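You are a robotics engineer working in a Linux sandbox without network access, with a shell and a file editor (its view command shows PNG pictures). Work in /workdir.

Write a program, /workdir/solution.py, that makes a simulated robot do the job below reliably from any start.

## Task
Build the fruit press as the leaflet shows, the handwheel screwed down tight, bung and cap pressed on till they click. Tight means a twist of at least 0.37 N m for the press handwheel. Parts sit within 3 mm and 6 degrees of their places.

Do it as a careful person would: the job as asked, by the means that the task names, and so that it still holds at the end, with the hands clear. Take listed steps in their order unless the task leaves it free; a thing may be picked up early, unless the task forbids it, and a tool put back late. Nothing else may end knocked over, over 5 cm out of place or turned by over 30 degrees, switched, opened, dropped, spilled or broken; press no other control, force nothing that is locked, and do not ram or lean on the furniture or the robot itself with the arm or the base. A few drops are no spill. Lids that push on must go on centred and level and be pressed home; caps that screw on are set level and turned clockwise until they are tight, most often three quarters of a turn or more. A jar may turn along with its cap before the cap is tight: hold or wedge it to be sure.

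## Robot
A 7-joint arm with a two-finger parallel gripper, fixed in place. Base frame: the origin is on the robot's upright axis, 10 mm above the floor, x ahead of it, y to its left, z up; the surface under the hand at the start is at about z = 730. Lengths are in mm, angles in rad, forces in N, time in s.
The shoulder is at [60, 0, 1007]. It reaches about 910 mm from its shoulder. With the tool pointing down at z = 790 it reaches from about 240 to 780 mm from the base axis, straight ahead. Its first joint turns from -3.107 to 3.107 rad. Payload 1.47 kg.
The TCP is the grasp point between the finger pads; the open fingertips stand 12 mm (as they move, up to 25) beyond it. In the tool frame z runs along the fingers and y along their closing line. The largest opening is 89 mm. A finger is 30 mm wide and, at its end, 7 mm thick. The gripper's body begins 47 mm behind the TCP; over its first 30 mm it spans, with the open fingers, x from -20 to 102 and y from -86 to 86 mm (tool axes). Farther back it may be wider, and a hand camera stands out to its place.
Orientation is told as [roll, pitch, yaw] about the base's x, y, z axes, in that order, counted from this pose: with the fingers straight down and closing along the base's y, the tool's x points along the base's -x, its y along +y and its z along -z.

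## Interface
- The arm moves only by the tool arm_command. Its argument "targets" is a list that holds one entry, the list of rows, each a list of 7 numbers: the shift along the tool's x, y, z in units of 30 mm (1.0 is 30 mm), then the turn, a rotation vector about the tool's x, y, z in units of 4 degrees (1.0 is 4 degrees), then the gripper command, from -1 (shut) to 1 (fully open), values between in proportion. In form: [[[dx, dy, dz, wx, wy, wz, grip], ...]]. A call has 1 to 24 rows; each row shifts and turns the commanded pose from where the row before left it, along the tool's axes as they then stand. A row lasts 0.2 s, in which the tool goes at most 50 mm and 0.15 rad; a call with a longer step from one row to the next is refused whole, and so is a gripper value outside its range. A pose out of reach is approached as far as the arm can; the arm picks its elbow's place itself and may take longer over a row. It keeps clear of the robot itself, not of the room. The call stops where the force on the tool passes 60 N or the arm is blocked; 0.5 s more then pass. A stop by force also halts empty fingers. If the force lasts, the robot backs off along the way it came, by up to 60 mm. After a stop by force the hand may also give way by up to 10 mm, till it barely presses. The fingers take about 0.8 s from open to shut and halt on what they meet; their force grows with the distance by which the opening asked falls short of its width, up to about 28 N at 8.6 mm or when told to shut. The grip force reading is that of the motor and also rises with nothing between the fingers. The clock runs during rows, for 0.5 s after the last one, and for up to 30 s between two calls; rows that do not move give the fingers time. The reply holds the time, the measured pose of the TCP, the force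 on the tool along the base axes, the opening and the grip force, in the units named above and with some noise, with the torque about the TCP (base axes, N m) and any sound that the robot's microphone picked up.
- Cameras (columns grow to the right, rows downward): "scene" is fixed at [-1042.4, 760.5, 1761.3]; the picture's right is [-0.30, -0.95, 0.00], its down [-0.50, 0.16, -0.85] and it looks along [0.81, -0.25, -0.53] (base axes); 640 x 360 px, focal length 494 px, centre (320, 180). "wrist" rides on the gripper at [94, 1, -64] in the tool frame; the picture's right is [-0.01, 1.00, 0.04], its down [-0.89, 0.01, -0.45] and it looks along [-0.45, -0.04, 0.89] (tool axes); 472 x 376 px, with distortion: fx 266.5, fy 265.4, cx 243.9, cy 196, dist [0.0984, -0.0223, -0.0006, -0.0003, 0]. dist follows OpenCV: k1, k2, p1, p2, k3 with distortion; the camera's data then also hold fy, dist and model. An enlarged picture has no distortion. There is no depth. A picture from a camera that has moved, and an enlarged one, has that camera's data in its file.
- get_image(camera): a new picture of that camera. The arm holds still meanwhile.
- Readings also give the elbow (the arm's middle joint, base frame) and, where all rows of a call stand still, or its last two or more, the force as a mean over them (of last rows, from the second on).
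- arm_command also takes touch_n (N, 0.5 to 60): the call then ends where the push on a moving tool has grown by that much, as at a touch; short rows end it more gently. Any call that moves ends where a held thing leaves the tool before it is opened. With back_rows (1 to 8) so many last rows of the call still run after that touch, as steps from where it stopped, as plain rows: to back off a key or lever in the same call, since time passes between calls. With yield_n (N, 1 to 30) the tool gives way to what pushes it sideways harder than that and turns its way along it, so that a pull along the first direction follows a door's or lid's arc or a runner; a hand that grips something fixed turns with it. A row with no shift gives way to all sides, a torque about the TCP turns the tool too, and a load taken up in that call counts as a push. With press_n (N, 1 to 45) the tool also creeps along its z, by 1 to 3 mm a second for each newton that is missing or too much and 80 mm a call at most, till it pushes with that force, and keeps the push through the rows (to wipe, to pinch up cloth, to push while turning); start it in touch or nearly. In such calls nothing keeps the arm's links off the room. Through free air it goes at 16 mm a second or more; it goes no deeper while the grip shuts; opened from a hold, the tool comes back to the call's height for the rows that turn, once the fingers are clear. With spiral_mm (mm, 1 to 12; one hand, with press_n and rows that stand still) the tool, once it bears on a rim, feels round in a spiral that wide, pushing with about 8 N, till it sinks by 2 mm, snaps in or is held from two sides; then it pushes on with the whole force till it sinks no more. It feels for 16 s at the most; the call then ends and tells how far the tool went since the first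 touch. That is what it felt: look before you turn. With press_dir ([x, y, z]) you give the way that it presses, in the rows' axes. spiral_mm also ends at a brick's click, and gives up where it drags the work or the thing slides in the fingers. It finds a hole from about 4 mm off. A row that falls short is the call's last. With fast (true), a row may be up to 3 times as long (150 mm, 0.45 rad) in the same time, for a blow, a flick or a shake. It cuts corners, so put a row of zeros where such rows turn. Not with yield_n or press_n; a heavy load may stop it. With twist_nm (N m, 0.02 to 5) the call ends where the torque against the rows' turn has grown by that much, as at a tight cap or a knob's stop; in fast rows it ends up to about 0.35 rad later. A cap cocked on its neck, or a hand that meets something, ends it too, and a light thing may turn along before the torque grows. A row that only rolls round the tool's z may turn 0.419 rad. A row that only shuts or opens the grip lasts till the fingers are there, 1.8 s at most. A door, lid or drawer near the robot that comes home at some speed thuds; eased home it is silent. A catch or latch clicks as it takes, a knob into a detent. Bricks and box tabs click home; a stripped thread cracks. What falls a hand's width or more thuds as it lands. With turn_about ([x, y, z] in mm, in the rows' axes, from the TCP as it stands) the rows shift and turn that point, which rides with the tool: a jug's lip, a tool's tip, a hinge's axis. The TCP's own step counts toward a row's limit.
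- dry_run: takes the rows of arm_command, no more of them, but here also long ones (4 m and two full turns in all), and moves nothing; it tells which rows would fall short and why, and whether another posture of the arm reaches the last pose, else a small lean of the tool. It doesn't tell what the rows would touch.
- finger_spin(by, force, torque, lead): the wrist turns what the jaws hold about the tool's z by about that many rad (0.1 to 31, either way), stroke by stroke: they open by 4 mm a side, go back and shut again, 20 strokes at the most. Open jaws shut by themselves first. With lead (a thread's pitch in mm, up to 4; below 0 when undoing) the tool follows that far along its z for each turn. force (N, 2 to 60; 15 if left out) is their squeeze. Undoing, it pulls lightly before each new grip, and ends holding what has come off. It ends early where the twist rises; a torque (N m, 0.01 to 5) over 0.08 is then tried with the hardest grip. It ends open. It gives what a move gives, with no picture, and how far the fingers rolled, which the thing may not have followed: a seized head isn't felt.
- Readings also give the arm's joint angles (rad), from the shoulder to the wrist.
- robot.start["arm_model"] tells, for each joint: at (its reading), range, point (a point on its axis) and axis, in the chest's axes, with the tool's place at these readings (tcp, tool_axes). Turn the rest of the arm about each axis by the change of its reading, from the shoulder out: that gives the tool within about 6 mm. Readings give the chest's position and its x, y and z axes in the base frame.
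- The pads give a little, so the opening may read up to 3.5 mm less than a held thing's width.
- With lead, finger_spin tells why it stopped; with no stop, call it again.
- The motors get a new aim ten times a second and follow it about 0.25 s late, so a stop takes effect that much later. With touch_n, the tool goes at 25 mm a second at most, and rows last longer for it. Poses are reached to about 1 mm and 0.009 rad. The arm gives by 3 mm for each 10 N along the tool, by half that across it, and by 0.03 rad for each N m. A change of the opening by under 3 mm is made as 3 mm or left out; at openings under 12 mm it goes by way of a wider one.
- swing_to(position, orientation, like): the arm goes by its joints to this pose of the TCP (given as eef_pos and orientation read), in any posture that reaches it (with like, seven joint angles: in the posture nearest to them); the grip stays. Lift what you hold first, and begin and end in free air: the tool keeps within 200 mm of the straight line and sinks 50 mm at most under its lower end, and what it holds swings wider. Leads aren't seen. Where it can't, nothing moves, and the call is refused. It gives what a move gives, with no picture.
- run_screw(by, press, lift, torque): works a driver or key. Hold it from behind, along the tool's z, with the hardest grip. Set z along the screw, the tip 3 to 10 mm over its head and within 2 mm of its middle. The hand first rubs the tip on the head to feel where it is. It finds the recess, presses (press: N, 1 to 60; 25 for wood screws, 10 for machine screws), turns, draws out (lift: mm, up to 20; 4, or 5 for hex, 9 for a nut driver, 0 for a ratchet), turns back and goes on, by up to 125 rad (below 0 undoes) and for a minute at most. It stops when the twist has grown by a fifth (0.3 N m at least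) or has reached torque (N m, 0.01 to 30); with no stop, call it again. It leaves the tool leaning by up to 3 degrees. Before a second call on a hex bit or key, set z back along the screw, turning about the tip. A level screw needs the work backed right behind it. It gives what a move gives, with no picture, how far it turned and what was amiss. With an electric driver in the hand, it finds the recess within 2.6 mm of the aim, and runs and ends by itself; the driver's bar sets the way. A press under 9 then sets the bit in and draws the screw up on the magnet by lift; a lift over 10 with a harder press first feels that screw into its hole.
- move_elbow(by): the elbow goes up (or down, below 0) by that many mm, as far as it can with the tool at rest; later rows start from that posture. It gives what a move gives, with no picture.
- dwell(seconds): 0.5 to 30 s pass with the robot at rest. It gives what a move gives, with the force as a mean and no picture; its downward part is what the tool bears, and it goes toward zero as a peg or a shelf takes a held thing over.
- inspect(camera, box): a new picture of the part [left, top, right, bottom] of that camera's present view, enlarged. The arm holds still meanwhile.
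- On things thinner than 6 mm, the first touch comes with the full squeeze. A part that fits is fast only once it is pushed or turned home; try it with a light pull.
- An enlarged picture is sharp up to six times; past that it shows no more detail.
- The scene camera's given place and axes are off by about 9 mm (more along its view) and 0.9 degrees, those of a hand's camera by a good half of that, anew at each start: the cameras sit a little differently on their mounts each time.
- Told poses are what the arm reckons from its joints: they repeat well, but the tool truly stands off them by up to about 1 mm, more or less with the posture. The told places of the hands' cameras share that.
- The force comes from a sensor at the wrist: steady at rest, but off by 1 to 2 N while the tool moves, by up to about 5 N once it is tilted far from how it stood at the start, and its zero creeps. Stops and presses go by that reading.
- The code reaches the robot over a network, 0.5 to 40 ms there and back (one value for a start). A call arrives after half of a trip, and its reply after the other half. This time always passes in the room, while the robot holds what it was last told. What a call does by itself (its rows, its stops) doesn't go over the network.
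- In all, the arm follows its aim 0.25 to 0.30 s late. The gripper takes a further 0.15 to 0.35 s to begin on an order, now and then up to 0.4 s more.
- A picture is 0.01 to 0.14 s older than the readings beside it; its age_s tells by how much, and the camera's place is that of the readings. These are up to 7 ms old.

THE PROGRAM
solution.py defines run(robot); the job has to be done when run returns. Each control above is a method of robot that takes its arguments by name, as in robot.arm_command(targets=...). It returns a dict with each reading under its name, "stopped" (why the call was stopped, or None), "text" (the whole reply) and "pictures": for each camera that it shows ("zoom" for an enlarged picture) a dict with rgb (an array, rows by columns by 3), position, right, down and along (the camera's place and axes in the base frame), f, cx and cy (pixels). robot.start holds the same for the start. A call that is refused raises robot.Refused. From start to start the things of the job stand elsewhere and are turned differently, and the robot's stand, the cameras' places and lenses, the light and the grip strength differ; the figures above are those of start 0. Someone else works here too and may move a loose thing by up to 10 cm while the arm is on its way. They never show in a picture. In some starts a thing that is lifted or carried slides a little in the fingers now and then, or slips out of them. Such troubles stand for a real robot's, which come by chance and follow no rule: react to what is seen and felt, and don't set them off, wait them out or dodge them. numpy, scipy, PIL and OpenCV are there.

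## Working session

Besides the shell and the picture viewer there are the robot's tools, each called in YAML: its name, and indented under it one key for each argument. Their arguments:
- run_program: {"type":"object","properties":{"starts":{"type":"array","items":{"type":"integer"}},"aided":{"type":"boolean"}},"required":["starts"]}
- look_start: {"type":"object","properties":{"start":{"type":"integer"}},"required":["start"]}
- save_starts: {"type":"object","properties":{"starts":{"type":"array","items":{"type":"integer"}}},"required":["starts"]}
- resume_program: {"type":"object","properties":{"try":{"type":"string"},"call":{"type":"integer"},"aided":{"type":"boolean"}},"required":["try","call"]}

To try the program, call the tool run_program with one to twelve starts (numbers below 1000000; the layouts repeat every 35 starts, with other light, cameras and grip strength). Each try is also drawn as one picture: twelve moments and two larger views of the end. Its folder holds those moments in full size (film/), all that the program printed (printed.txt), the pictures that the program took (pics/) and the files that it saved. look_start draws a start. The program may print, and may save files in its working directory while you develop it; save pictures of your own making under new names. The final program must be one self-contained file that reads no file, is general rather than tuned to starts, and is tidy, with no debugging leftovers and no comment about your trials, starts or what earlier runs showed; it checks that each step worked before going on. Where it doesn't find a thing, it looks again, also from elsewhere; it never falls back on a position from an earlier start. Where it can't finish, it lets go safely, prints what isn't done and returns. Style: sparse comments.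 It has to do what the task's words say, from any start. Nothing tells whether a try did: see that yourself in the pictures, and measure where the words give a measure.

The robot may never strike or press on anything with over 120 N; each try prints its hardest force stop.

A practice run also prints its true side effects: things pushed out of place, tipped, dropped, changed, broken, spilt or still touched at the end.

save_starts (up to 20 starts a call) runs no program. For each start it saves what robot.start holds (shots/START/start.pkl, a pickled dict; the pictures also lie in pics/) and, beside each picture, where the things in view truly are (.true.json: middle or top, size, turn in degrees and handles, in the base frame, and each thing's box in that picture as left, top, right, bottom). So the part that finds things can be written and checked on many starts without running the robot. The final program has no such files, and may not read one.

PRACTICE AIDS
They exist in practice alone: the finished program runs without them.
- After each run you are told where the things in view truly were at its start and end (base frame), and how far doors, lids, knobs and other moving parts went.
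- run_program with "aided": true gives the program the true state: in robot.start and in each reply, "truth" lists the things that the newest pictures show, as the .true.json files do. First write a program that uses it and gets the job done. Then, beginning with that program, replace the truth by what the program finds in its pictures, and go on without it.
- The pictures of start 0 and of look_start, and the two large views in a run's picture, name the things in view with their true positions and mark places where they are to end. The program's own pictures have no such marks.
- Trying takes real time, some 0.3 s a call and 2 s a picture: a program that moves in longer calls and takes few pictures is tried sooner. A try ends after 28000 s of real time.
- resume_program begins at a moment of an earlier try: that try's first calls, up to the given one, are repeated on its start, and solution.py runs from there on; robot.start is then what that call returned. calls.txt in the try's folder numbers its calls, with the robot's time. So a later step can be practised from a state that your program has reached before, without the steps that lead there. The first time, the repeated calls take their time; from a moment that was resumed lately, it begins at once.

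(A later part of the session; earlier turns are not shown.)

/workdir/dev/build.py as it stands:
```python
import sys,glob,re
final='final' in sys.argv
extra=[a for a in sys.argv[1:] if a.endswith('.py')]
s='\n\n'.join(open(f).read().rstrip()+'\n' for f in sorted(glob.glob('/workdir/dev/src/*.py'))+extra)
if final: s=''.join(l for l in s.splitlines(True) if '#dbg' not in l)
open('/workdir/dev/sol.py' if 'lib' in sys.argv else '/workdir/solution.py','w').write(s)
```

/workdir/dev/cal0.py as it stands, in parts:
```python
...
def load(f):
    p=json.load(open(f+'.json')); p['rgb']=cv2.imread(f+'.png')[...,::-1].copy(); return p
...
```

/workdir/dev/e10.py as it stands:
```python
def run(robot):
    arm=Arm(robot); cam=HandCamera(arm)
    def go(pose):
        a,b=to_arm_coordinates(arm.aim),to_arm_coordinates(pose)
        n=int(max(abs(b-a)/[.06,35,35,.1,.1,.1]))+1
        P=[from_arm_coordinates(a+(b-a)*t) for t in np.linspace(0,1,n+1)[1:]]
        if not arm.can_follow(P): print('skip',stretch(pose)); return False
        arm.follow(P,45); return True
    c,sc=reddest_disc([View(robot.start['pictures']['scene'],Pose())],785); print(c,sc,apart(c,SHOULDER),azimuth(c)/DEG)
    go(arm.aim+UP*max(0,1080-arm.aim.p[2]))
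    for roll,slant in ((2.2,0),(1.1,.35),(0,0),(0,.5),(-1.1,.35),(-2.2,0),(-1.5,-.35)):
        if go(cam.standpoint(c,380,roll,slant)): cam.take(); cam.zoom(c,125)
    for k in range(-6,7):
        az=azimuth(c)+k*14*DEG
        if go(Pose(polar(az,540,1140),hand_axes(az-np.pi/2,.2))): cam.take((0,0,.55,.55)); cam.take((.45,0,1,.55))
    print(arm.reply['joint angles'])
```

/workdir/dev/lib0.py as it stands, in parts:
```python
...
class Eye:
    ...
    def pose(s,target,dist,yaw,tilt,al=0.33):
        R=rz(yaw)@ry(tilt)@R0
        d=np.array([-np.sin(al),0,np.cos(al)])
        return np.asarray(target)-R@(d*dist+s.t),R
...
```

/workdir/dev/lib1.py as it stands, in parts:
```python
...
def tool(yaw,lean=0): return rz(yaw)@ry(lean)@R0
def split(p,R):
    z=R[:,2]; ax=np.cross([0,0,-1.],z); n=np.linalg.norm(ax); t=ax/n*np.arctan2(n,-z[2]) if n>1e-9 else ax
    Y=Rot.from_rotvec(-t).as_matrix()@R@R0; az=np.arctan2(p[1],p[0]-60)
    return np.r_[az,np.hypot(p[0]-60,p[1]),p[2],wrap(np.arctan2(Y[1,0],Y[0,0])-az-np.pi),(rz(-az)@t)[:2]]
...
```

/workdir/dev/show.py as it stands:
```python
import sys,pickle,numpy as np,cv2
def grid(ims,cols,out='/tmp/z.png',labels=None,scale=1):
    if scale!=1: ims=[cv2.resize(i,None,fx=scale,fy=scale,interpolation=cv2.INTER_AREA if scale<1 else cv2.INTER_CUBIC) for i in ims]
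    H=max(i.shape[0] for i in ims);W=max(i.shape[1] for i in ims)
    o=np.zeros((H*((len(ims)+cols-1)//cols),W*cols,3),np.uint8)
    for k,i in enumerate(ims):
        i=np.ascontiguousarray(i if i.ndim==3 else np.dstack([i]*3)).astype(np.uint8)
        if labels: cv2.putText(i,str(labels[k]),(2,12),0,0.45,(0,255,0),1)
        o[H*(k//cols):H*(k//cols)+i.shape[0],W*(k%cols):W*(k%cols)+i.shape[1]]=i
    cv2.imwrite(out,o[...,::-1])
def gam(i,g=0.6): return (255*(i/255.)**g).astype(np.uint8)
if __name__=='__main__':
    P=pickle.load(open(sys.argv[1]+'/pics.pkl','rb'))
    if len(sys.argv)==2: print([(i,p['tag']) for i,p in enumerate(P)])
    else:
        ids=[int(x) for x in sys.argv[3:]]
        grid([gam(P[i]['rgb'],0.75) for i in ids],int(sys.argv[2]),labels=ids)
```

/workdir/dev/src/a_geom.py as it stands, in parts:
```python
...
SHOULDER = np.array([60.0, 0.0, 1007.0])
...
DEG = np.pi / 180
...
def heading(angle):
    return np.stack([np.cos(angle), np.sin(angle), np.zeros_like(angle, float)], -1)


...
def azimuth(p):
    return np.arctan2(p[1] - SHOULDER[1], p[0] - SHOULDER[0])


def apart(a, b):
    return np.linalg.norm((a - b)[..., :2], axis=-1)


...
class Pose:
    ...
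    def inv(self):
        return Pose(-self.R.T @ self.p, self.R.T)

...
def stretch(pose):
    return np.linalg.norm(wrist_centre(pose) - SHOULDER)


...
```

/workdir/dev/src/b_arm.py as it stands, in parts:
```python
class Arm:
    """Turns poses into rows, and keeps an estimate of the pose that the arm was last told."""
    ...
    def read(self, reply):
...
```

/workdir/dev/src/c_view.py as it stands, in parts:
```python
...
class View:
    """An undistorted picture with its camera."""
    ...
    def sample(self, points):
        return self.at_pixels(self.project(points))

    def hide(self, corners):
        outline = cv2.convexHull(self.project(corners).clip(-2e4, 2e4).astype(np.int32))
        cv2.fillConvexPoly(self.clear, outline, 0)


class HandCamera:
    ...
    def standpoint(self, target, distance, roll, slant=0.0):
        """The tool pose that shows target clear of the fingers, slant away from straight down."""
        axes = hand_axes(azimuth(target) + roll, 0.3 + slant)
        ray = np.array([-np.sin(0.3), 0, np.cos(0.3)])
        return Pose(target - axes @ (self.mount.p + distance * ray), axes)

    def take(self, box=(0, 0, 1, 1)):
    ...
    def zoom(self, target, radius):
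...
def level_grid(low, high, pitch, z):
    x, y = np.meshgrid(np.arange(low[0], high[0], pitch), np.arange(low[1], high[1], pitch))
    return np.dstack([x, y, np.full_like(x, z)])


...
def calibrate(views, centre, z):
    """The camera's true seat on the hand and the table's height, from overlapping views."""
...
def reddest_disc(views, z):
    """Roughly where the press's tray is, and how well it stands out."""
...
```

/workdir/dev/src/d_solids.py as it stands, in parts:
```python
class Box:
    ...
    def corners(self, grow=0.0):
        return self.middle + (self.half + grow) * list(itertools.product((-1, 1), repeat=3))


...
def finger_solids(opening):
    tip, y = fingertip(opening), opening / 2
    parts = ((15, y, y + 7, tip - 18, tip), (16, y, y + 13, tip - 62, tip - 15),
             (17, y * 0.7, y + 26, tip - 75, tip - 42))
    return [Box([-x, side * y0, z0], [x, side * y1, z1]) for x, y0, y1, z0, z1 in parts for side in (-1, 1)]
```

run_program:
  starts: [0,2]

```text
start 0: the program ran to its end; ended at 46 s after 82 calls; force stops 0; side effects: none; picture: runs/015_start0/film.png
truly, at the start (base frame, mm): oak stave middle [-2.0, 480.0, 782.0], turned -103.0 degrees; oak stave middle [40.0, 470.0, 782.0], turned -103.0 degrees; oak stave middle [82.0, 461.0, 782.0], turned -103.0 degrees; oak stave middle [123.0, 451.0, 782.0], turned -103.0 degrees; oak stave middle [165.0, 442.0, 782.0], turned -103.0 degrees; oak stave middle [13.0, 543.0, 782.0], turned -103.0 degrees; oak stave middle [54.0, 534.0, 782.0], turned -103.0 degrees; oak stave middle [96.0, 524.0, 782.0], turned -103.0 degrees; oak stave middle [138.0, 515.0, 782.0], turned -103.0 degrees; oak stave middle [179.0, 505.0, 782.0], turned -103.0 degrees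; basket hoop middle [464.0, 130.0, 741.0], turned -166.0 degrees; drain grid middle [600.0, -76.0, 739.0], turned -120.0 degrees; pressing plate middle [797.0, 195.0, 761.0], turned -133.0 degrees; pressing block middle [705.0, -110.0, 741.0], turned -142.0 degrees; pressing block middle [644.0, 24.0, 741.0], turned 125.0 degrees; thrust ring middle [267.0, 198.0, 734.0], turned -125.0 degrees
truly, at the end (base frame, mm): oak stave middle [-2.0, 480.0, 782.0], turned -103.0 degrees; oak stave middle [40.0, 470.0, 782.0], turned -103.0 degrees; oak stave middle [82.0, 461.0, 782.0], turned -103.0 degrees; oak stave middle [123.0, 451.0, 782.0], turned -103.0 degrees; oak stave middle [165.0, 442.0, 782.0], turned -103.0 degrees; oak stave middle [13.0, 543.0, 782.0], turned -103.0 degrees; oak stave middle [54.0, 534.0, 782.0], turned -103.0 degrees; oak stave middle [96.0, 524.0, 782.0], turned -103.0 degrees; oak stave middle [138.0, 515.0, 782.0], turned -103.0 degrees; oak stave middle [179.0, 505.0, 782.0], turned -103.0 degrees; basket hoop middle [464.0, 130.0, 741.0], turned -166.0 degrees; pressing plate middle [797.0, 195.0, 761.0], turned -133.0 degrees; press handwheel middle [640.0, 163.0, 740.0], turned 67.0 degrees; spindle cap middle [165.0, 319.0, 740.0], turned 76.0 degrees; drain bung middle [98.0, 366.0, 741.0], turned -84.0 degrees
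[405. 330. 785.] 0.6817243031514769 477.4149138851865 43.726969979943284
[1.559, 0.494, 1.178, 1.162, -0.66, 1.822, 1.901]

start 2: the program ran to its end; ended at 40 s after 76 calls; force stops 0; side effects: none; picture: runs/015_start2/film.png
truly, at the start (base frame, mm): oak stave middle [120.0, 502.0, 797.0], turned -137.0 degrees; oak stave middle [147.0, 473.0, 797.0], turned -137.0 degrees; oak stave middle [174.0, 444.0, 797.0], turned -137.0 degrees; oak stave middle [200.0, 416.0, 797.0], turned -137.0 degrees; oak stave middle [227.0, 387.0, 797.0], turned -137.0 degrees; oak stave middle [164.0, 543.0, 797.0], turned -137.0 degrees; oak stave middle [191.0, 514.0, 797.0], turned -137.0 degrees; oak stave middle [218.0, 485.0, 797.0], turned -137.0 degrees; oak stave middle [244.0, 456.0, 797.0], turned -137.0 degrees; oak stave middle [271.0, 428.0, 797.0], turned -137.0 degrees; basket hoop middle [476.0, 131.0, 759.0], turned -76.0 degrees; drain grid middle [606.0, -65.0, 757.0], turned -175.0 degrees; pressing plate middle [696.0, 172.0, 777.0], turned 165.0 degrees; pressing block middle [139.0, 669.0, 759.0], turned 37.0 degrees; pressing block middle [716.0, 39.0, 759.0], turned -109.0 degrees; thrust ring middle [376.0, 171.0, 753.0], turned -171.0 degrees
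truly, at the end (base frame, mm): oak stave middle [120.0, 502.0, 797.0], turned -137.0 degrees; oak stave middle [147.0, 473.0, 797.0], turned -137.0 degrees; oak stave middle [174.0, 444.0, 797.0], turned -137.0 degrees; oak stave middle [200.0, 416.0, 797.0], turned -137.0 degrees; oak stave middle [227.0, 387.0, 797.0], turned -137.0 degrees; oak stave middle [164.0, 543.0, 797.0], turned -137.0 degrees; oak stave middle [191.0, 514.0, 797.0], turned -137.0 degrees; oak stave middle [218.0, 485.0, 797.0], turned -137.0 degrees; oak stave middle [244.0, 456.0, 797.0], turned -137.0 degrees; oak stave middle [271.0, 428.0, 797.0], turned -137.0 degrees; basket hoop middle [476.0, 131.0, 759.0], turned -76.0 degrees; drain grid middle [606.0, -65.0, 757.0], turned -175.0 degrees; pressing plate middle [696.0, 172.0, 777.0], turned 165.0 degrees; pressing block middle [139.0, 669.0, 759.0], turned 37.0 degrees; pressing block middle [716.0, 39.0, 759.0], turned -109.0 degrees; thrust ring middle [376.0, 171.0, 753.0], turned -171.0 degrees
[465. 380. 785.] 0.6241486140677307 555.3602434456395 43.17591016762389
   dry would fall short: row 14 (row 14: the arm is stretched; short by 17.0 mm and 0.017 rad; no clear posture reaches the last pose from here; it does with the tool turned by 
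skip 657.6635396178635
   dry would fall short: row 9 (row 9: the arm is stretched; short by 11.0 mm and 0.087 rad; no clear posture reaches the last pose from here; it does with the tool turned by [0
skip 661.4926197509693
[1.564, 0.482, 1.147, 1.162, -0.641, 1.817, 1.892]
```

```bash
cd /workdir; cat > dev/data.py <<'E'
import sys,json,glob,pickle,time,os
sys.path.insert(0,'/workdir/dev')
os.system('python3 /workdir/dev/build.py lib')
from sol import *
from show import grid,gam
def loadpic(f):
    p=json.load(open(f[:-4]+'.json')); p['rgb']=cv2.imread(f)[...,::-1].copy(); return p
def truth(i):
    T={}
    for c in ('scene','wrist'):
        for t in json.load(open(f'/workdir/shots/{i%35}/pics/000_{c}.true.json'))['things']: T[(t['name'],tuple(t['centre']))]=t
    return list(T.values())
def runviews(run,width=89):
    n=int(run.split('start')[-1]); s=pickle.load(open(f'/workdir/shots/{n}/start.pkl','rb'))
    class R: start=s
    cam=HandCamera(Arm(R)); V=[]
    for f in sorted(glob.glob(run+'/pics/*zoom.png')):
        v=View(loadpic(f),Pose()); v.tool=v.told@cam.told_mount.inv(); v.name=f.split('/')[-1][:3]
        for so in finger_solids(width): v.hide(v.tool@so.corners(7))
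        V.append(v)
    return V,s
def survey(n):
    run=sorted(glob.glob(f'/workdir/runs/01[5-9]_start{n}'))[-1]; V,s=runviews(run); V=[v for v in V]
    k=sum(1 for v in V if v.f<1.3*s['pictures']['wrist']['f']); wide,zoom,tiles=V[0:2*k:2],V[1:2*k:2],V[2*k:]
    c,_=reddest_disc([View(s['pictures']['scene'],Pose())],785)
    if not os.path.exists(run+'/cal.pkl'):
        co,z=calibrate(wide+tiles,c,740.); pickle.dump((co.p,co.R,z),open(run+'/cal.pkl','wb'))
    p,R,z=pickle.load(open(run+'/cal.pkl','rb'))
    for v in V: v.camera=v.told@Pose(p,R)
    return wide,zoom,tiles,c,z
def mosaic(V,lo,hi,pitch,z):
    g=level_grid(lo,hi,pitch,z); o=0;n=1e-9
    for v in V:
        t,u=v.sample(g); w=(u/(50+apart(g,v.camera.p))**4*1e8)[...,None]; o=o+t*w; n=n+w
    return gam(np.clip(np.exp(o/n)-20,0,255),.8)
E
cat > /tmp/a.py <<'E'
import sys; sys.path.insert(0,'dev')
from data import *
ims=[]
for n in (0,2):
    t=time.time(); wide,zoom,tiles,c,z=survey(n); print(time.time()-t,z,truth(n)[10]['foot_top_z'])
    ims.append(mosaic(tiles,[-250,-350],[1050,950],1.5,z))
grid(ims,2)
E
python3 /tmp/a.py
```

```text
cal 5053 [  1.6   1.6   8.4  -1.4   3.4   7.5 729.9] 0.38
7.885343074798584 729.9215760942465 [730.0, 751.0]
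cal 3266 [ -2.3  -0.8  15.9   3.1  -1.1  -3.2 749.3] 0.35
6.514104127883911 749.2654324650108 [749.0, 769.0]
```

View /tmp/z.png

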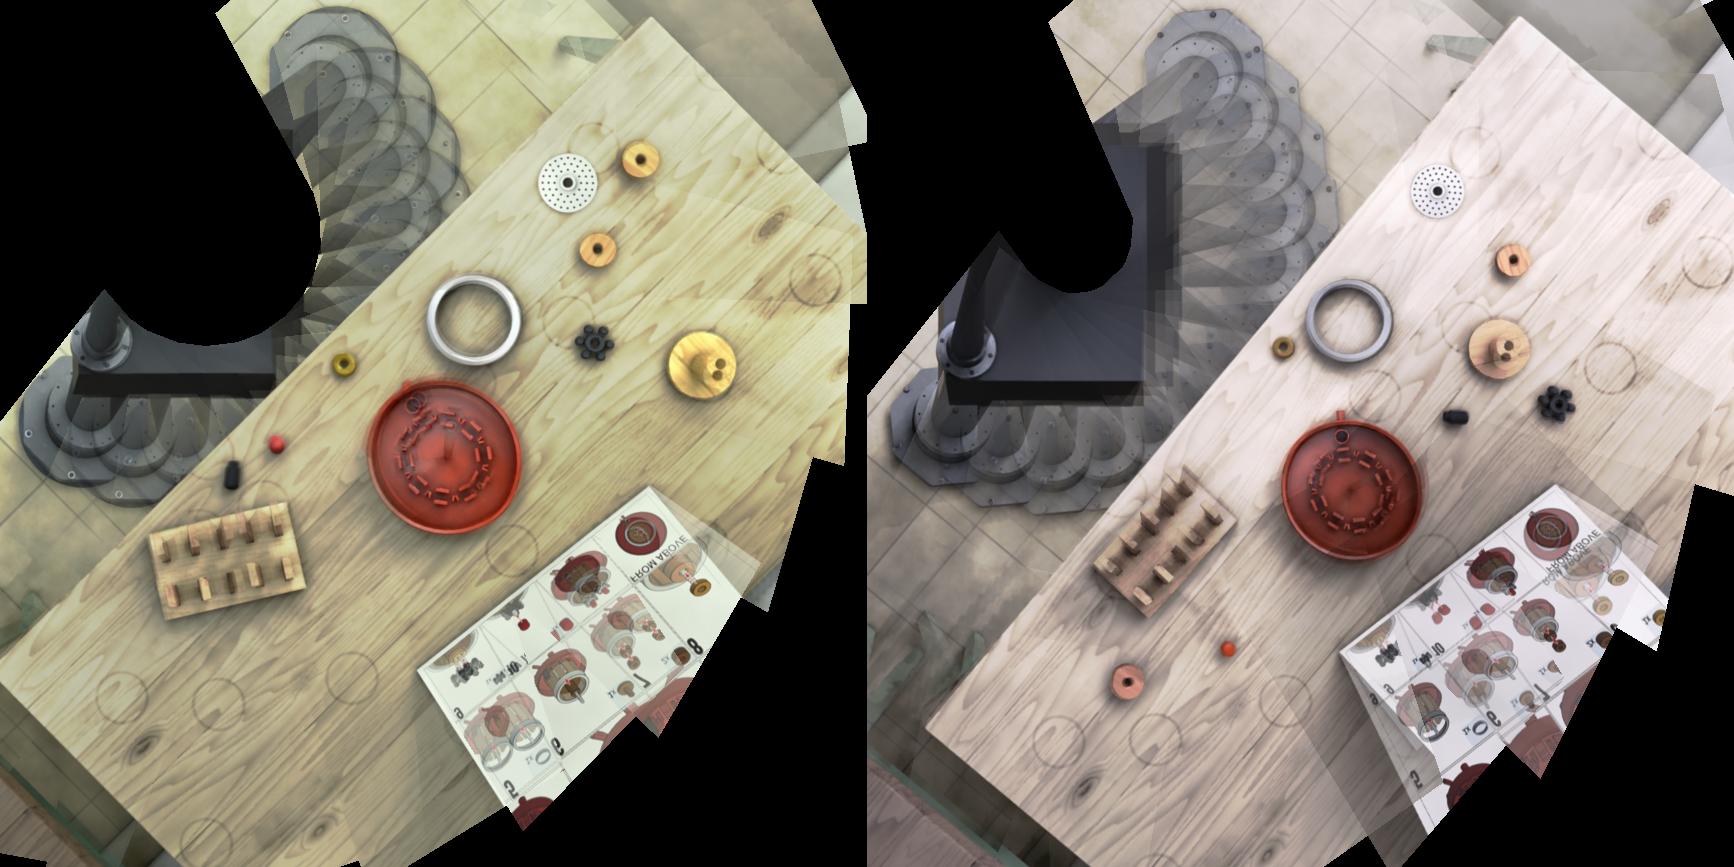

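```bash
cd /workdir; python3 - <<'E'
s=open('dev/e10.py').read()
s=s.replace("        if go(cam.standpoint(c,380,roll,slant)): cam.take(); cam.zoom(c,125)","""        pose=cam.standpoint(c,380,roll,slant)
        while stretch(pose)>630: pose=pose+heading(azimuth(pose.p))*-10
        if go(pose): cam.take(); cam.zoom(c,125)""").replace("; print(c,sc,apart(c,SHOULDER),azimuth(c)/DEG)","").replace("    print(arm.reply['joint angles'])\n","")
open('dev/e10.py','w').write(s)
E
python3 dev/build.py dev/e10.py
```

```text
(no output)
```

run_program:
  starts: [1,3,4,5,6,7,8,9,10,11,12]

```text
start 1: the program ran to its end; ended at 51 s after 74 calls; force stops 0; side effects: none; picture: runs/016_start1/film.png
truly, at the start (base frame, mm): oak stave middle [492.0, 366.0, 800.0], turned 160.0 degrees; oak stave middle [478.0, 326.0, 800.0], turned 160.0 degrees; oak stave middle [463.0, 285.0, 800.0], turned 160.0 degrees; oak stave middle [449.0, 245.0, 800.0], turned 160.0 degrees; oak stave middle [434.0, 205.0, 800.0], turned 160.0 degrees; oak stave middle [554.0, 344.0, 800.0], turned 160.0 degrees; oak stave middle [539.0, 304.0, 800.0], turned 160.0 degrees; oak stave middle [525.0, 263.0, 800.0], turned 160.0 degrees; oak stave middle [510.0, 223.0, 800.0], turned 160.0 degrees; oak stave middle [495.0, 182.0, 800.0], turned 160.0 degrees; basket hoop middle [458.0, -304.0, 758.0], turned 29.0 degrees; drain grid middle [462.0, -535.0, 756.0], turned -179.0 degrees; pressing plate middle [647.0, -251.0, 779.0], turned -10.0 degrees; pressing block middle [614.0, -372.0, 758.0], turned 0.0 degrees; pressing block middle [653.0, -510.0, 758.0], turned -29.0 degrees; thrust ring middle [420.0, 112.0, 752.0], turned -149.0 degrees
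truly, at the end (base frame, mm): oak stave middle [492.0, 366.0, 800.0], turned 160.0 degrees; oak stave middle [478.0, 326.0, 800.0], turned 160.0 degrees; oak stave middle [463.0, 285.0, 800.0], turned 160.0 degrees; oak stave middle [449.0, 245.0, 800.0], turned 160.0 degrees; oak stave middle [434.0, 205.0, 800.0], turned 160.0 degrees; oak stave middle [554.0, 344.0, 800.0], turned 160.0 degrees; oak stave middle [539.0, 304.0, 800.0], turned 160.0 degrees; oak stave middle [525.0, 263.0, 800.0], turned 160.0 degrees; oak stave middle [510.0, 223.0, 800.0], turned 160.0 degrees; oak stave middle [495.0, 182.0, 800.0], turned 160.0 degrees; basket hoop middle [458.0, -304.0, 758.0], turned 29.0 degrees; drain grid middle [462.0, -535.0, 756.0], turned -179.0 degrees; pressing plate middle [647.0, -251.0, 779.0], turned -10.0 degrees; pressing block middle [614.0, -372.0, 758.0], turned 0.0 degrees; pressing block middle [653.0, -510.0, 758.0], turned -29.0 degrees; thrust ring middle [420.0, 112.0, 752.0], turned -149.0 degrees
   dry would fall short: row 13, 14, 15, 16, 17, 18, 19, 20, 21, 22, 23, 24 (row 13: joint 1 at its end (1 is at the shoulder); short by 30.0 mm and 0.07 rad; another posture of
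skip 599.2559632373511
   dry would fall short: row 13, 14, 15, 16, 17, 18, 19, 20 (row 13: joint 1 at its end (1 is at the shoulder); short by 26.0 mm and 0.052 rad; another posture of the arm reache
skip 599.255963237351
   dry would fall short: row 13, 14, 15, 16 (row 13: joint 1 at its end (1 is at the shoulder); short by 18.0 mm and 0.035 rad; another posture of the arm reaches the last pose)
skip 599.2559632373511

start 3: the program ran to its end; ended at 46 s after 82 calls; force stops 0; side effects: none; picture: runs/016_start3/film.png
truly, at the start (base frame, mm): oak stave middle [25.0, 640.0, 782.0], turned -137.0 degrees; oak stave middle [53.0, 609.0, 782.0], turned -137.0 degrees; oak stave middle [81.0, 579.0, 782.0], turned -137.0 degrees; oak stave middle [109.0, 549.0, 782.0], turned -137.0 degrees; oak stave middle [137.0, 519.0, 782.0], turned -140.0 degrees; oak stave middle [71.0, 683.0, 782.0], turned -137.0 degrees; oak stave middle [99.0, 652.0, 782.0], turned -137.0 degrees; oak stave middle [127.0, 622.0, 782.0], turned -137.0 degrees; oak stave middle [155.0, 592.0, 782.0], turned -137.0 degrees; oak stave middle [183.0, 562.0, 782.0], turned -137.0 degrees; basket hoop middle [846.0, 289.0, 742.0], turned 47.0 degrees; drain grid middle [585.0, 244.0, 739.0], turned 42.0 degrees; pressing plate middle [578.0, 393.0, 761.0], turned -61.0 degrees; pressing block middle [742.0, 161.0, 741.0], turned -148.0 degrees; pressing block middle [406.0, 300.0, 741.0], turned 102.0 degrees; thrust ring middle [281.0, 406.0, 736.0], turned -115.0 degrees
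truly, at the end (base frame, mm): oak stave middle [25.0, 640.0, 782.0], turned -137.0 degrees; oak stave middle [53.0, 609.0, 782.0], turned -137.0 degrees; oak stave middle [81.0, 579.0, 782.0], turned -137.0 degrees; oak stave middle [109.0, 549.0, 782.0], turned -137.0 degrees; oak stave middle [137.0, 519.0, 782.0], turned -140.0 degrees; oak stave middle [71.0, 683.0, 782.0], turned -137.0 degrees; oak stave middle [99.0, 652.0, 782.0], turned -137.0 degrees; oak stave middle [127.0, 622.0, 782.0], turned -137.0 degrees; oak stave middle [155.0, 592.0, 782.0], turned -137.0 degrees; oak stave middle [183.0, 562.0, 782.0], turned -137.0 degrees; basket hoop middle [846.0, 289.0, 742.0], turned 47.0 degrees; drain grid middle [585.0, 244.0, 739.0], turned 42.0 degrees; pressing plate middle [578.0, 393.0, 761.0], turned -61.0 degrees; pressing block middle [742.0, 161.0, 741.0], turned -148.0 degrees; pressing block middle [406.0, 300.0, 741.0], turned 102.0 degrees; thrust ring middle [281.0, 406.0, 736.0], turned -115.0 degrees

start 4: the program ran to its end; ended at 44 s after 82 calls; force stops 0; side effects: none; picture: runs/016_start4/film.png
truly, at the start (base frame, mm): oak stave middle [306.0, 597.0, 784.0], turned -159.0 degrees; oak stave middle [319.0, 560.0, 784.0], turned -159.0 degrees; oak stave middle [333.0, 523.0, 784.0], turned -159.0 degrees; oak stave middle [347.0, 487.0, 784.0], turned -159.0 degrees; oak stave middle [361.0, 450.0, 784.0], turned -159.0 degrees; oak stave middle [361.0, 618.0, 784.0], turned -159.0 degrees; oak stave middle [375.0, 581.0, 784.0], turned -159.0 degrees; oak stave middle [389.0, 544.0, 784.0], turned -159.0 degrees; oak stave middle [403.0, 508.0, 784.0], turned -159.0 degrees; oak stave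 middle [416.0, 471.0, 784.0], turned -159.0 degrees; basket hoop middle [377.0, 22.0, 746.0], turned 167.0 degrees; drain grid middle [490.0, -214.0, 744.0], turned 94.0 degrees; pressing plate middle [538.0, 57.0, 764.0], turned -126.0 degrees; pressing block middle [346.0, 368.0, 746.0], turned 79.0 degrees; pressing block middle [658.0, -124.0, 746.0], turned 174.0 degrees; thrust ring middle [310.0, 231.0, 740.0], turned 151.0 degrees
truly, at the end (base frame, mm): oak stave middle [306.0, 597.0, 784.0], turned -159.0 degrees; oak stave middle [319.0, 560.0, 784.0], turned -159.0 degrees; oak stave middle [333.0, 523.0, 784.0], turned -159.0 degrees; oak stave middle [347.0, 487.0, 784.0], turned -159.0 degrees; oak stave middle [361.0, 450.0, 784.0], turned -159.0 degrees; oak stave middle [361.0, 618.0, 784.0], turned -159.0 degrees; oak stave middle [375.0, 581.0, 784.0], turned -159.0 degrees; oak stave middle [389.0, 544.0, 784.0], turned -159.0 degrees; oak stave middle [403.0, 508.0, 784.0], turned -159.0 degrees; oak stave middle [416.0, 471.0, 784.0], turned -159.0 degrees; basket hoop middle [377.0, 22.0, 746.0], turned 167.0 degrees; drain grid middle [490.0, -214.0, 744.0], turned 94.0 degrees; pressing plate middle [538.0, 57.0, 764.0], turned -126.0 degrees; pressing block middle [346.0, 368.0, 746.0], turned 79.0 degrees; pressing block middle [658.0, -124.0, 746.0], turned 174.0 degrees; thrust ring middle [310.0, 231.0, 740.0], turned 151.0 degrees

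start 5: the program ran to its end; ended at 40 s after 73 calls; force stops 0; side effects: none; picture: runs/016_start5/film.png
truly, at the start (base frame, mm): oak stave middle [279.0, 557.0, 794.0], turned -170.0 degrees; oak stave middle [286.0, 516.0, 794.0], turned -171.0 degrees; oak stave middle [293.0, 475.0, 794.0], turned -172.0 degrees; oak stave middle [300.0, 434.0, 794.0], turned -170.0 degrees; oak stave middle [307.0, 393.0, 794.0], turned -170.0 degrees; oak stave middle [342.0, 567.0, 794.0], turned -170.0 degrees; oak stave middle [349.0, 526.0, 794.0], turned -170.0 degrees; oak stave middle [356.0, 485.0, 794.0], turned 9.0 degrees; oak stave middle [363.0, 444.0, 794.0], turned -170.0 degrees; oak stave middle [370.0, 403.0, 794.0], turned -170.0 degrees; basket hoop middle [344.0, -68.0, 753.0], turned -1.0 degrees; drain grid middle [391.0, -255.0, 751.0], turned 84.0 degrees; pressing plate middle [510.0, 2.0, 773.0], turned 151.0 degrees; pressing block middle [659.0, -11.0, 753.0], turned -136.0 degrees; pressing block middle [461.0, 346.0, 753.0], turned -118.0 degrees; thrust ring middle [298.0, 105.0, 747.0], turned 167.0 degrees
truly, at the end (base frame, mm): oak stave middle [279.0, 557.0, 794.0], turned -170.0 degrees; oak stave middle [286.0, 516.0, 794.0], turned -171.0 degrees; oak stave middle [293.0, 475.0, 794.0], turned -172.0 degrees; oak stave middle [300.0, 434.0, 794.0], turned -170.0 degrees; oak stave middle [307.0, 393.0, 794.0], turned -170.0 degrees; oak stave middle [342.0, 567.0, 794.0], turned -170.0 degrees; oak stave middle [349.0, 526.0, 794.0], turned -170.0 degrees; oak stave middle [356.0, 485.0, 794.0], turned 9.0 degrees; oak stave middle [363.0, 444.0, 794.0], turned -170.0 degrees; oak stave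 middle [370.0, 403.0, 794.0], turned -170.0 degrees; basket hoop middle [344.0, -68.0, 753.0], turned -1.0 degrees; pressing plate middle [510.0, 2.0, 773.0], turned 151.0 degrees; pressing block middle [659.0, -11.0, 753.0], turned -136.0 degrees; pressing block middle [461.0, 346.0, 753.0], turned -118.0 degrees; thrust ring middle [298.0, 105.0, 747.0], turned 167.0 degrees; press handwheel middle [635.0, -216.0, 752.0], turned 131.0 degrees
   dry would fall short: row 5, 6 (row 5: the arm would meet the robot's body; short by 12.0 mm and 0.035 rad; another posture of the arm reaches the last pose)
skip 122.2163822590147
   dry would fall short: row 5 (row 5: the arm would meet the robot's body; short by 16.0 mm and 0.035 rad; another posture of the arm reaches the last pose)
skip 599.2559632373511
   dry would fall short: row 5, 6, 7, 8, 9 (row 5: the arm would meet the robot's body; short by 27.0 mm and 0.052 rad; another posture of the arm reaches the last pose)
skip 599.2559632373511

start 6: the program ran to its end; ended at 40 s after 68 calls; force stops 0; side effects: none; picture: runs/016_start6/film.png
truly, at the start (base frame, mm): oak stave middle [619.0, 132.0, 790.0], turned 127.0 degrees; oak stave middle [586.0, 108.0, 790.0], turned 127.0 degrees; oak stave middle [554.0, 83.0, 790.0], turned 127.0 degrees; oak stave middle [521.0, 59.0, 790.0], turned 127.0 degrees; oak stave middle [489.0, 35.0, 790.0], turned 127.0 degrees; oak stave middle [656.0, 83.0, 790.0], turned 127.0 degrees; oak stave middle [623.0, 58.0, 790.0], turned 127.0 degrees; oak stave middle [591.0, 34.0, 790.0], turned 127.0 degrees; oak stave middle [559.0, 10.0, 790.0], turned 127.0 degrees; oak stave middle [526.0, -15.0, 790.0], turned 127.0 degrees; basket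 hoop middle [232.0, -377.0, 751.0], turned -92.0 degrees; drain grid middle [103.0, -586.0, 749.0], turned 162.0 degrees; pressing plate middle [404.0, -454.0, 770.0], turned -85.0 degrees; pressing block middle [414.0, -590.0, 751.0], turned 45.0 degrees; pressing block middle [703.0, -83.0, 751.0], turned 97.0 degrees; thrust ring middle [369.0, -122.0, 745.0], turned -143.0 degrees
truly, at the end (base frame, mm): oak stave middle [619.0, 132.0, 790.0], turned 127.0 degrees; oak stave middle [586.0, 108.0, 790.0], turned 127.0 degrees; oak stave middle [554.0, 83.0, 790.0], turned 127.0 degrees; oak stave middle [521.0, 59.0, 790.0], turned 127.0 degrees; oak stave middle [489.0, 35.0, 790.0], turned 127.0 degrees; oak stave middle [656.0, 83.0, 790.0], turned 127.0 degrees; oak stave middle [623.0, 58.0, 790.0], turned 127.0 degrees; oak stave middle [591.0, 34.0, 790.0], turned 127.0 degrees; oak stave middle [559.0, 10.0, 790.0], turned 127.0 degrees; oak stave middle [526.0, -15.0, 790.0], turned 127.0 degrees; basket hoop middle [232.0, -377.0, 751.0], turned -92.0 degrees; drain grid middle [103.0, -586.0, 749.0], turned 162.0 degrees; pressing plate middle [404.0, -454.0, 770.0], turned -85.0 degrees; pressing block middle [414.0, -590.0, 751.0], turned 45.0 degrees; pressing block middle [703.0, -83.0, 751.0], turned 97.0 degrees; thrust ring middle [369.0, -122.0, 745.0], turned -143.0 degrees
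   dry would fall short: row 8, 9, 10, 11, 12, 13, 14, 15, 16, 17, 18, 19, 20, 21, 22, 23, 24 (row 8: joint 1 at its end (1 is at the shoulder); short by 26.0 mm and 0.052 rad; 
skip 599.2559632373511
   dry would fall short: row 8, 9, 10, 11, 12, 13, 14, 15, 16, 17, 18, 19, 20 (row 8: joint 1 at its end (1 is at the shoulder); short by 25.0 mm and 0.052 rad; another posture 
skip 599.2559632373511
   dry would fall short: row 8, 9, 10, 11, 12, 13, 14, 15, 16 (row 8: joint 1 at its end (1 is at the shoulder); short by 25.0 mm and 0.052 rad; another posture of the arm reach
skip 599.2559632373512
   dry would fall short: row 7, 8, 9, 10, 11 (row 7: joint 1 at its end (1 is at the shoulder); short by 13.0 mm and 0.035 rad; another posture of the arm reaches the last pose)
skip 599.2559632373511
   dry would fall short: row 7 (row 7: joint 1 at its end (1 is at the shoulder); short by 26.0 mm and 0.07 rad; another posture of the arm reaches the last pose)
skip 599.2559632373511

start 7: the program ran to its end; ended at 46 s after 82 calls; force stops 0; side effects: none; picture: runs/016_start7/film.png
truly, at the start (base frame, mm): oak stave middle [227.0, 697.0, 792.0], turned -171.0 degrees; oak stave middle [233.0, 658.0, 792.0], turned -171.0 degrees; oak stave middle [239.0, 618.0, 792.0], turned -171.0 degrees; oak stave middle [246.0, 578.0, 792.0], turned -171.0 degrees; oak stave middle [252.0, 538.0, 792.0], turned -171.0 degrees; oak stave middle [287.0, 707.0, 792.0], turned -171.0 degrees; oak stave middle [294.0, 667.0, 792.0], turned -171.0 degrees; oak stave middle [300.0, 627.0, 792.0], turned -171.0 degrees; oak stave middle [306.0, 588.0, 792.0], turned -171.0 degrees; oak stave middle [312.0, 548.0, 792.0], turned -171.0 degrees; basket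 hoop middle [510.0, 123.0, 753.0], turned -83.0 degrees; drain grid middle [578.0, -45.0, 751.0], turned 53.0 degrees; pressing plate middle [626.0, 184.0, 772.0], turned 12.0 degrees; pressing block middle [670.0, -55.0, 753.0], turned -131.0 degrees; pressing block middle [340.0, 467.0, 753.0], turned -154.0 degrees; thrust ring middle [402.0, 466.0, 747.0], turned -31.0 degrees
truly, at the end (base frame, mm): oak stave middle [227.0, 697.0, 792.0], turned -171.0 degrees; oak stave middle [233.0, 658.0, 792.0], turned -171.0 degrees; oak stave middle [239.0, 618.0, 792.0], turned -171.0 degrees; oak stave middle [246.0, 578.0, 792.0], turned -171.0 degrees; oak stave middle [252.0, 538.0, 792.0], turned -171.0 degrees; oak stave middle [287.0, 707.0, 792.0], turned -171.0 degrees; oak stave middle [294.0, 667.0, 792.0], turned -171.0 degrees; oak stave middle [300.0, 627.0, 792.0], turned -171.0 degrees; oak stave middle [306.0, 588.0, 792.0], turned -171.0 degrees; oak stave middle [312.0, 548.0, 792.0], turned -171.0 degrees; basket hoop middle [510.0, 123.0, 753.0], turned -83.0 degrees; drain grid middle [578.0, -45.0, 751.0], turned 53.0 degrees; pressing plate middle [626.0, 184.0, 772.0], turned 12.0 degrees; pressing block middle [670.0, -55.0, 753.0], turned -131.0 degrees; pressing block middle [340.0, 467.0, 753.0], turned -154.0 degrees; thrust ring middle [402.0, 466.0, 747.0], turned -31.0 degrees

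start 8: the program ran to its end; ended at 45 s after 76 calls; force stops 0; side effects: none; picture: runs/016_start8/film.png
truly, at the start (base frame, mm): oak stave middle [101.0, 639.0, 791.0], turned -142.0 degrees; oak stave middle [125.0, 607.0, 791.0], turned -142.0 degrees; oak stave middle [149.0, 576.0, 791.0], turned 40.0 degrees; oak stave middle [173.0, 544.0, 791.0], turned -142.0 degrees; oak stave middle [198.0, 512.0, 791.0], turned -142.0 degrees; oak stave middle [149.0, 676.0, 791.0], turned -142.0 degrees; oak stave middle [173.0, 644.0, 791.0], turned -142.0 degrees; oak stave middle [197.0, 613.0, 791.0], turned -142.0 degrees; oak stave middle [222.0, 581.0, 791.0], turned -142.0 degrees; oak stave middle [246.0, 549.0, 791.0], turned -142.0 degrees; basket hoop middle [446.0, 212.0, 753.0], turned -66.0 degrees; drain grid middle [502.0, 79.0, 751.0], turned -107.0 degrees; pressing plate middle [700.0, 252.0, 772.0], turned -137.0 degrees; pressing block middle [311.0, 641.0, 753.0], turned 48.0 degrees; pressing block middle [642.0, 109.0, 753.0], turned -48.0 degrees; thrust ring middle [321.0, 225.0, 747.0], turned 59.0 degrees
truly, at the end (base frame, mm): oak stave middle [101.0, 639.0, 791.0], turned -142.0 degrees; oak stave middle [125.0, 607.0, 791.0], turned -142.0 degrees; oak stave middle [149.0, 576.0, 791.0], turned 40.0 degrees; oak stave middle [173.0, 544.0, 791.0], turned -142.0 degrees; oak stave middle [198.0, 512.0, 791.0], turned -142.0 degrees; oak stave middle [149.0, 676.0, 791.0], turned -142.0 degrees; oak stave middle [173.0, 644.0, 791.0], turned -142.0 degrees; oak stave middle [197.0, 613.0, 791.0], turned -142.0 degrees; oak stave middle [222.0, 581.0, 791.0], turned -142.0 degrees; oak stave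 middle [246.0, 549.0, 791.0], turned -142.0 degrees; basket hoop middle [446.0, 212.0, 753.0], turned -66.0 degrees; drain grid middle [502.0, 79.0, 751.0], turned -107.0 degrees; pressing plate middle [700.0, 252.0, 772.0], turned -137.0 degrees; pressing block middle [311.0, 641.0, 753.0], turned 48.0 degrees; pressing block middle [642.0, 109.0, 753.0], turned -48.0 degrees; thrust ring middle [321.0, 225.0, 747.0], turned 59.0 degrees
   dry would fall short: row 1, 2, 3, 4, 5 (row 1: the arm would meet the robot's body; short by 25.0 mm and 0.052 rad; another posture of the arm reaches the last pose)
skip 599.2559632373511
   dry would fall short: row 1, 2, 3, 4, 5, 6, 7, 8, 9 (row 1: the arm would meet the robot's body; short by 28.0 mm and 0.052 rad; another posture of the arm reaches the last p
skip 599.2559632373511

start 9: the program ran to its end; ended at 2 s after 22 calls; force stops 0; side effects: none; picture: runs/016_start9/film.png
truly, at the start (base frame, mm): oak stave middle [472.0, 423.0, 796.0], turned 166.0 degrees; oak stave middle [462.0, 383.0, 796.0], turned 166.0 degrees; oak stave middle [452.0, 343.0, 796.0], turned 166.0 degrees; oak stave middle [442.0, 302.0, 796.0], turned 166.0 degrees; oak stave middle [433.0, 262.0, 796.0], turned 166.0 degrees; oak stave middle [533.0, 409.0, 796.0], turned 166.0 degrees; oak stave middle [523.0, 368.0, 796.0], turned 168.0 degrees; oak stave middle [514.0, 328.0, 796.0], turned 166.0 degrees; oak stave middle [504.0, 287.0, 796.0], turned 166.0 degrees; oak stave middle [494.0, 247.0, 796.0], turned 166.0 degrees; basket hoop middle [485.0, -270.0, 755.0], turned -82.0 degrees; drain grid middle [424.0, -466.0, 753.0], turned 151.0 degrees; pressing plate middle [692.0, -169.0, 775.0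], turned -141.0 degrees; pressing block middle [761.0, -332.0, 755.0], turned -87.0 degrees; pressing block middle [631.0, -511.0, 755.0], turned 160.0 degrees; thrust ring middle [410.0, 76.0, 749.0], turned 66.0 degrees
truly, at the end (base frame, mm): oak stave middle [472.0, 423.0, 796.0], turned 166.0 degrees; oak stave middle [462.0, 383.0, 796.0], turned 166.0 degrees; oak stave middle [452.0, 343.0, 796.0], turned 166.0 degrees; oak stave middle [442.0, 302.0, 796.0], turned 166.0 degrees; oak stave middle [433.0, 262.0, 796.0], turned 166.0 degrees; oak stave middle [533.0, 409.0, 796.0], turned 166.0 degrees; oak stave middle [523.0, 368.0, 796.0], turned 168.0 degrees; oak stave middle [514.0, 328.0, 796.0], turned 166.0 degrees; oak stave middle [504.0, 287.0, 796.0], turned 166.0 degrees; oak stave middle [494.0, 247.0, 796.0], turned 166.0 degrees; basket hoop middle [485.0, -270.0, 755.0], turned -82.0 degrees; drain grid middle [424.0, -466.0, 753.0], turned 151.0 degrees; pressing plate middle [692.0, -169.0, 775.0], turned -141.0 degrees; pressing block middle [761.0, -332.0, 755.0], turned -87.0 degrees; pressing block middle [631.0, -511.0, 755.0], turned 160.0 degrees; thrust ring middle [410.0, 76.0, 749.0], turned 66.0 degrees
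 shoulder); short by 10.0 mm and 0.017 rad; another posture of th
skip 599.255963237351
   dry would fall short: row 8, 9, 10, 11, 12, 13, 14, 15, 16 (row 8: joint 7 at its end (1 is at the shoulder); short by 8.0 mm and 0.017 rad; another posture of the arm reache
skip 599.2559632373511
   dry would fall short: row 8, 9, 10, 11, 12, 13, 14, 15 (row 8: joint 7 at its end (1 is at the shoulder); short by 19.0 mm and 0.035 rad; another posture of the arm reaches t
skip 599.2559632373511
   dry would fall short: row 8, 9, 10, 11, 12, 13, 14, 15 (row 8: joint 7 at its end (1 is at the shoulder); short by 14.0 mm and 0.052 rad; another posture of the arm reaches t
skip 599.2559632373511
   dry would fall short: row 8, 9, 10, 11, 12, 13, 14, 15 (row 8: joint 7 at its end (1 is at the shoulder); short by 10.0 mm and 0.07 rad; another posture of the arm reaches th
skip 599.2559632373511
   dry would fall short: row 8, 9, 10, 11, 12, 13, 14, 15 (row 8: joint 7 at its end (1 is at the shoulder); short by 9.0 mm and 0.087 rad; another posture of the arm reaches th
skip 599.2559632373511
   dry would fall short: row 8, 9, 10, 11, 12, 13, 14, 15 (row 8: joint 7 at its end (1 is at the shoulder); short by 12.0 mm and 0.087 rad; another posture of the arm reaches t
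skip 599.2559632373511
   dry would fall short: row 8, 9, 10, 11, 12, 13, 14, 15 (row 8: joint 7 at its end (1 is at the shoulder); short by 17.0 mm and 0.105 rad; another posture of the arm reaches t
skip 599.2559632373511
   dry would fall short: row 8, 9, 10, 11, 12, 13, 14, 15 (row 8: joint 7 at its end (1 is at the shoulder); short by 21.0 mm and 0.122 rad; another posture of the arm reaches t
skip 599.2559632373511
   dry would fall short: row 9, 10, 11, 12, 13, 14, 15, 16, 17, 18 (row 9: joint 7 at its end (1 is at the shoulder); short by 9.0 mm and 0.052 rad; another posture of the arm r
skip 599.2559632373511
   dry would fall short: row 11, 12, 13, 14, 15, 16, 17, 18, 19, 20, 21, 22 (row 11: joint 7 at its end (1 is at the shoulder); short by 9.0 mm and 0.052 rad; another posture of
skip 599.2559632373511
   dry would fall short: row 12, 13, 14, 15, 16, 17, 18, 19, 20, 21, 22, 23, 24 (row 12: joint 1, 7 at its end (1 is at the shoulder); short by 9.0 mm and 0.035 rad; another pos
skip 599.2559632373511
   dry would fall short: row 12, 13, 14, 15, 16, 17, 18, 19, 20, 21, 22, 23, 24 (row 12: joint 1, 7 at its end (1 is at the shoulder); short by 18.0 mm and 0.07 rad; another pos
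skip 599.2559632373511

start 10: the program ran to its end; ended at 45 s after 82 calls; force stops 0; side effects: none; picture: runs/016_start10/film.png
truly, at the start (base frame, mm): oak stave middle [510.0, 448.0, 796.0], turned -178.0 degrees; oak stave middle [511.0, 408.0, 796.0], turned 3.0 degrees; oak stave middle [513.0, 368.0, 796.0], turned -178.0 degrees; oak stave middle [515.0, 328.0, 796.0], turned -178.0 degrees; oak stave middle [516.0, 289.0, 796.0], turned -178.0 degrees; oak stave middle [571.0, 451.0, 796.0], turned -178.0 degrees; oak stave middle [572.0, 411.0, 796.0], turned -178.0 degrees; oak stave middle [574.0, 371.0, 796.0], turned -178.0 degrees; oak stave middle [576.0, 331.0, 796.0], turned 5.0 degrees; oak stave middle [577.0, 291.0, 796.0], turned -178.0 degrees; basket hoop middle [554.0, -42.0, 757.0], turned 175.0 degrees; drain grid middle [555.0, -220.0, 755.0], turned -89.0 degrees; pressing plate middle [764.0, -83.0, 776.0], turned -108.0 degrees; pressing block middle [716.0, -253.0, 757.0], turned 179.0 degrees; pressing block middle [742.0, -341.0, 757.0], turned -128.0 degrees; thrust ring middle [443.0, 100.0, 751.0], turned -105.0 degrees
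truly, at the end (base frame, mm): oak stave middle [510.0, 448.0, 796.0], turned -178.0 degrees; oak stave middle [511.0, 408.0, 796.0], turned 3.0 degrees; oak stave middle [513.0, 368.0, 796.0], turned -178.0 degrees; oak stave middle [515.0, 328.0, 796.0], turned -178.0 degrees; oak stave middle [516.0, 289.0, 796.0], turned -178.0 degrees; oak stave middle [571.0, 451.0, 796.0], turned -178.0 degrees; oak stave middle [572.0, 411.0, 796.0], turned -178.0 degrees; oak stave middle [574.0, 371.0, 796.0], turned -178.0 degrees; oak stave middle [576.0, 331.0, 796.0], turned 5.0 degrees; oak stave middle [577.0, 291.0, 796.0], turned -178.0 degrees; basket hoop middle [554.0, -42.0, 757.0], turned 175.0 degrees; drain grid middle [555.0, -220.0, 755.0], turned -89.0 degrees; pressing plate middle [764.0, -83.0, 776.0], turned -108.0 degrees; pressing block middle [716.0, -253.0, 757.0], turned 179.0 degrees; pressing block middle [742.0, -341.0, 757.0], turned -128.0 degrees; thrust ring middle [443.0, 100.0, 751.0], turned -105.0 degrees

start 11: the program ran to its end; ended at 54 s after 83 calls; force stops 0; side effects: none; picture: runs/016_start11/film.png
truly, at the start (base frame, mm): oak stave middle [538.0, -46.0, 796.0], turned 119.0 degrees; oak stave middle [503.0, -66.0, 796.0], turned 119.0 degrees; oak stave middle [469.0, -85.0, 796.0], turned 119.0 degrees; oak stave middle [435.0, -104.0, 796.0], turned 119.0 degrees; oak stave middle [401.0, -124.0, 796.0], turned 119.0 degrees; oak stave middle [567.0, -99.0, 796.0], turned 119.0 degrees; oak stave middle [533.0, -118.0, 796.0], turned 119.0 degrees; oak stave middle [499.0, -137.0, 796.0], turned 119.0 degrees; oak stave middle [464.0, -157.0, 796.0], turned 119.0 degrees; oak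 stave middle [430.0, -176.0, 796.0], turned 119.0 degrees; basket hoop middle [27.0, -413.0, 758.0], turned -60.0 degrees; drain grid middle [-10.0, -537.0, 756.0], turned 22.0 degrees; pressing plate middle [229.0, -608.0, 776.0], turned -71.0 degrees; pressing block middle [309.0, -523.0, 758.0], turned -146.0 degrees; pressing block middle [83.0, -582.0, 758.0], turned -38.0 degrees; thrust ring middle [185.0, -247.0, 752.0], turned 143.0 degrees
truly, at the end (base frame, mm): oak stave middle [538.0, -46.0, 796.0], turned 119.0 degrees; oak stave middle [503.0, -66.0, 796.0], turned 119.0 degrees; oak stave middle [469.0, -85.0, 796.0], turned 119.0 degrees; oak stave middle [435.0, -104.0, 796.0], turned 119.0 degrees; oak stave middle [401.0, -124.0, 796.0], turned 119.0 degrees; oak stave middle [567.0, -99.0, 796.0], turned 119.0 degrees; oak stave middle [533.0, -118.0, 796.0], turned 119.0 degrees; oak stave middle [499.0, -137.0, 796.0], turned 119.0 degrees; oak stave middle [464.0, -157.0, 796.0], turned 119.0 degrees; oak stave middle [430.0, -176.0, 796.0], turned 119.0 degrees; basket hoop middle [27.0, -413.0, 758.0], turned -60.0 degrees; drain grid middle [-10.0, -537.0, 756.0], turned 22.0 degrees; pressing plate middle [229.0, -608.0, 776.0], turned -71.0 degrees; pressing block middle [83.0, -582.0, 758.0], turned -38.0 degrees; thrust ring middle [185.0, -247.0, 752.0], turned 143.0 degrees; drain bung middle [138.0, -351.0, 758.0], turned 0.0 degrees

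start 12: the program ran to its end; ended at 45 s after 82 calls; force stops 0; side effects: none; picture: runs/016_start12/film.png
truly, at the start (base frame, mm): oak stave middle [46.0, 666.0, 781.0], turned -130.0 degrees; oak stave middle [76.0, 640.0, 781.0], turned -130.0 degrees; oak stave middle [107.0, 614.0, 781.0], turned -130.0 degrees; oak stave middle [138.0, 588.0, 781.0], turned -130.0 degrees; oak stave middle [168.0, 561.0, 781.0], turned -130.0 degrees; oak stave middle [86.0, 712.0, 781.0], turned -130.0 degrees; oak stave middle [116.0, 686.0, 781.0], turned -130.0 degrees; oak stave middle [147.0, 660.0, 781.0], turned -130.0 degrees; oak stave middle [177.0, 634.0, 781.0], turned -130.0 degrees; oak stave middle [208.0, 608.0, 781.0], turned -130.0 degrees; basket hoop middle [499.0, 336.0, 742.0], turned 39.0 degrees; drain grid middle [711.0, 271.0, 740.0], turned -12.0 degrees; pressing plate middle [626.0, 442.0, 761.0], turned 126.0 degrees; pressing block middle [304.0, 666.0, 742.0], turned 56.0 degrees; pressing block middle [715.0, 106.0, 742.0], turned 27.0 degrees; thrust ring middle [439.0, 262.0, 736.0], turned 162.0 degrees
truly, at the end (base frame, mm): oak stave middle [46.0, 666.0, 781.0], turned -130.0 degrees; oak stave middle [76.0, 640.0, 781.0], turned -130.0 degrees; oak stave middle [107.0, 614.0, 781.0], turned -130.0 degrees; oak stave middle [138.0, 588.0, 781.0], turned -130.0 degrees; oak stave middle [168.0, 561.0, 781.0], turned -130.0 degrees; oak stave middle [86.0, 712.0, 781.0], turned -130.0 degrees; oak stave middle [116.0, 686.0, 781.0], turned -130.0 degrees; oak stave middle [147.0, 660.0, 781.0], turned -130.0 degrees; oak stave middle [177.0, 634.0, 781.0], turned -130.0 degrees; oak stave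 middle [208.0, 608.0, 781.0], turned -130.0 degrees; basket hoop middle [499.0, 336.0, 742.0], turned 39.0 degrees; drain grid middle [711.0, 271.0, 740.0], turned -12.0 degrees; pressing plate middle [626.0, 442.0, 761.0], turned 126.0 degrees; pressing block middle [304.0, 666.0, 742.0], turned 56.0 degrees; pressing block middle [715.0, 106.0, 742.0], turned 27.0 degrees; thrust ring middle [439.0, 262.0, 736.0], turned 162.0 degrees
```

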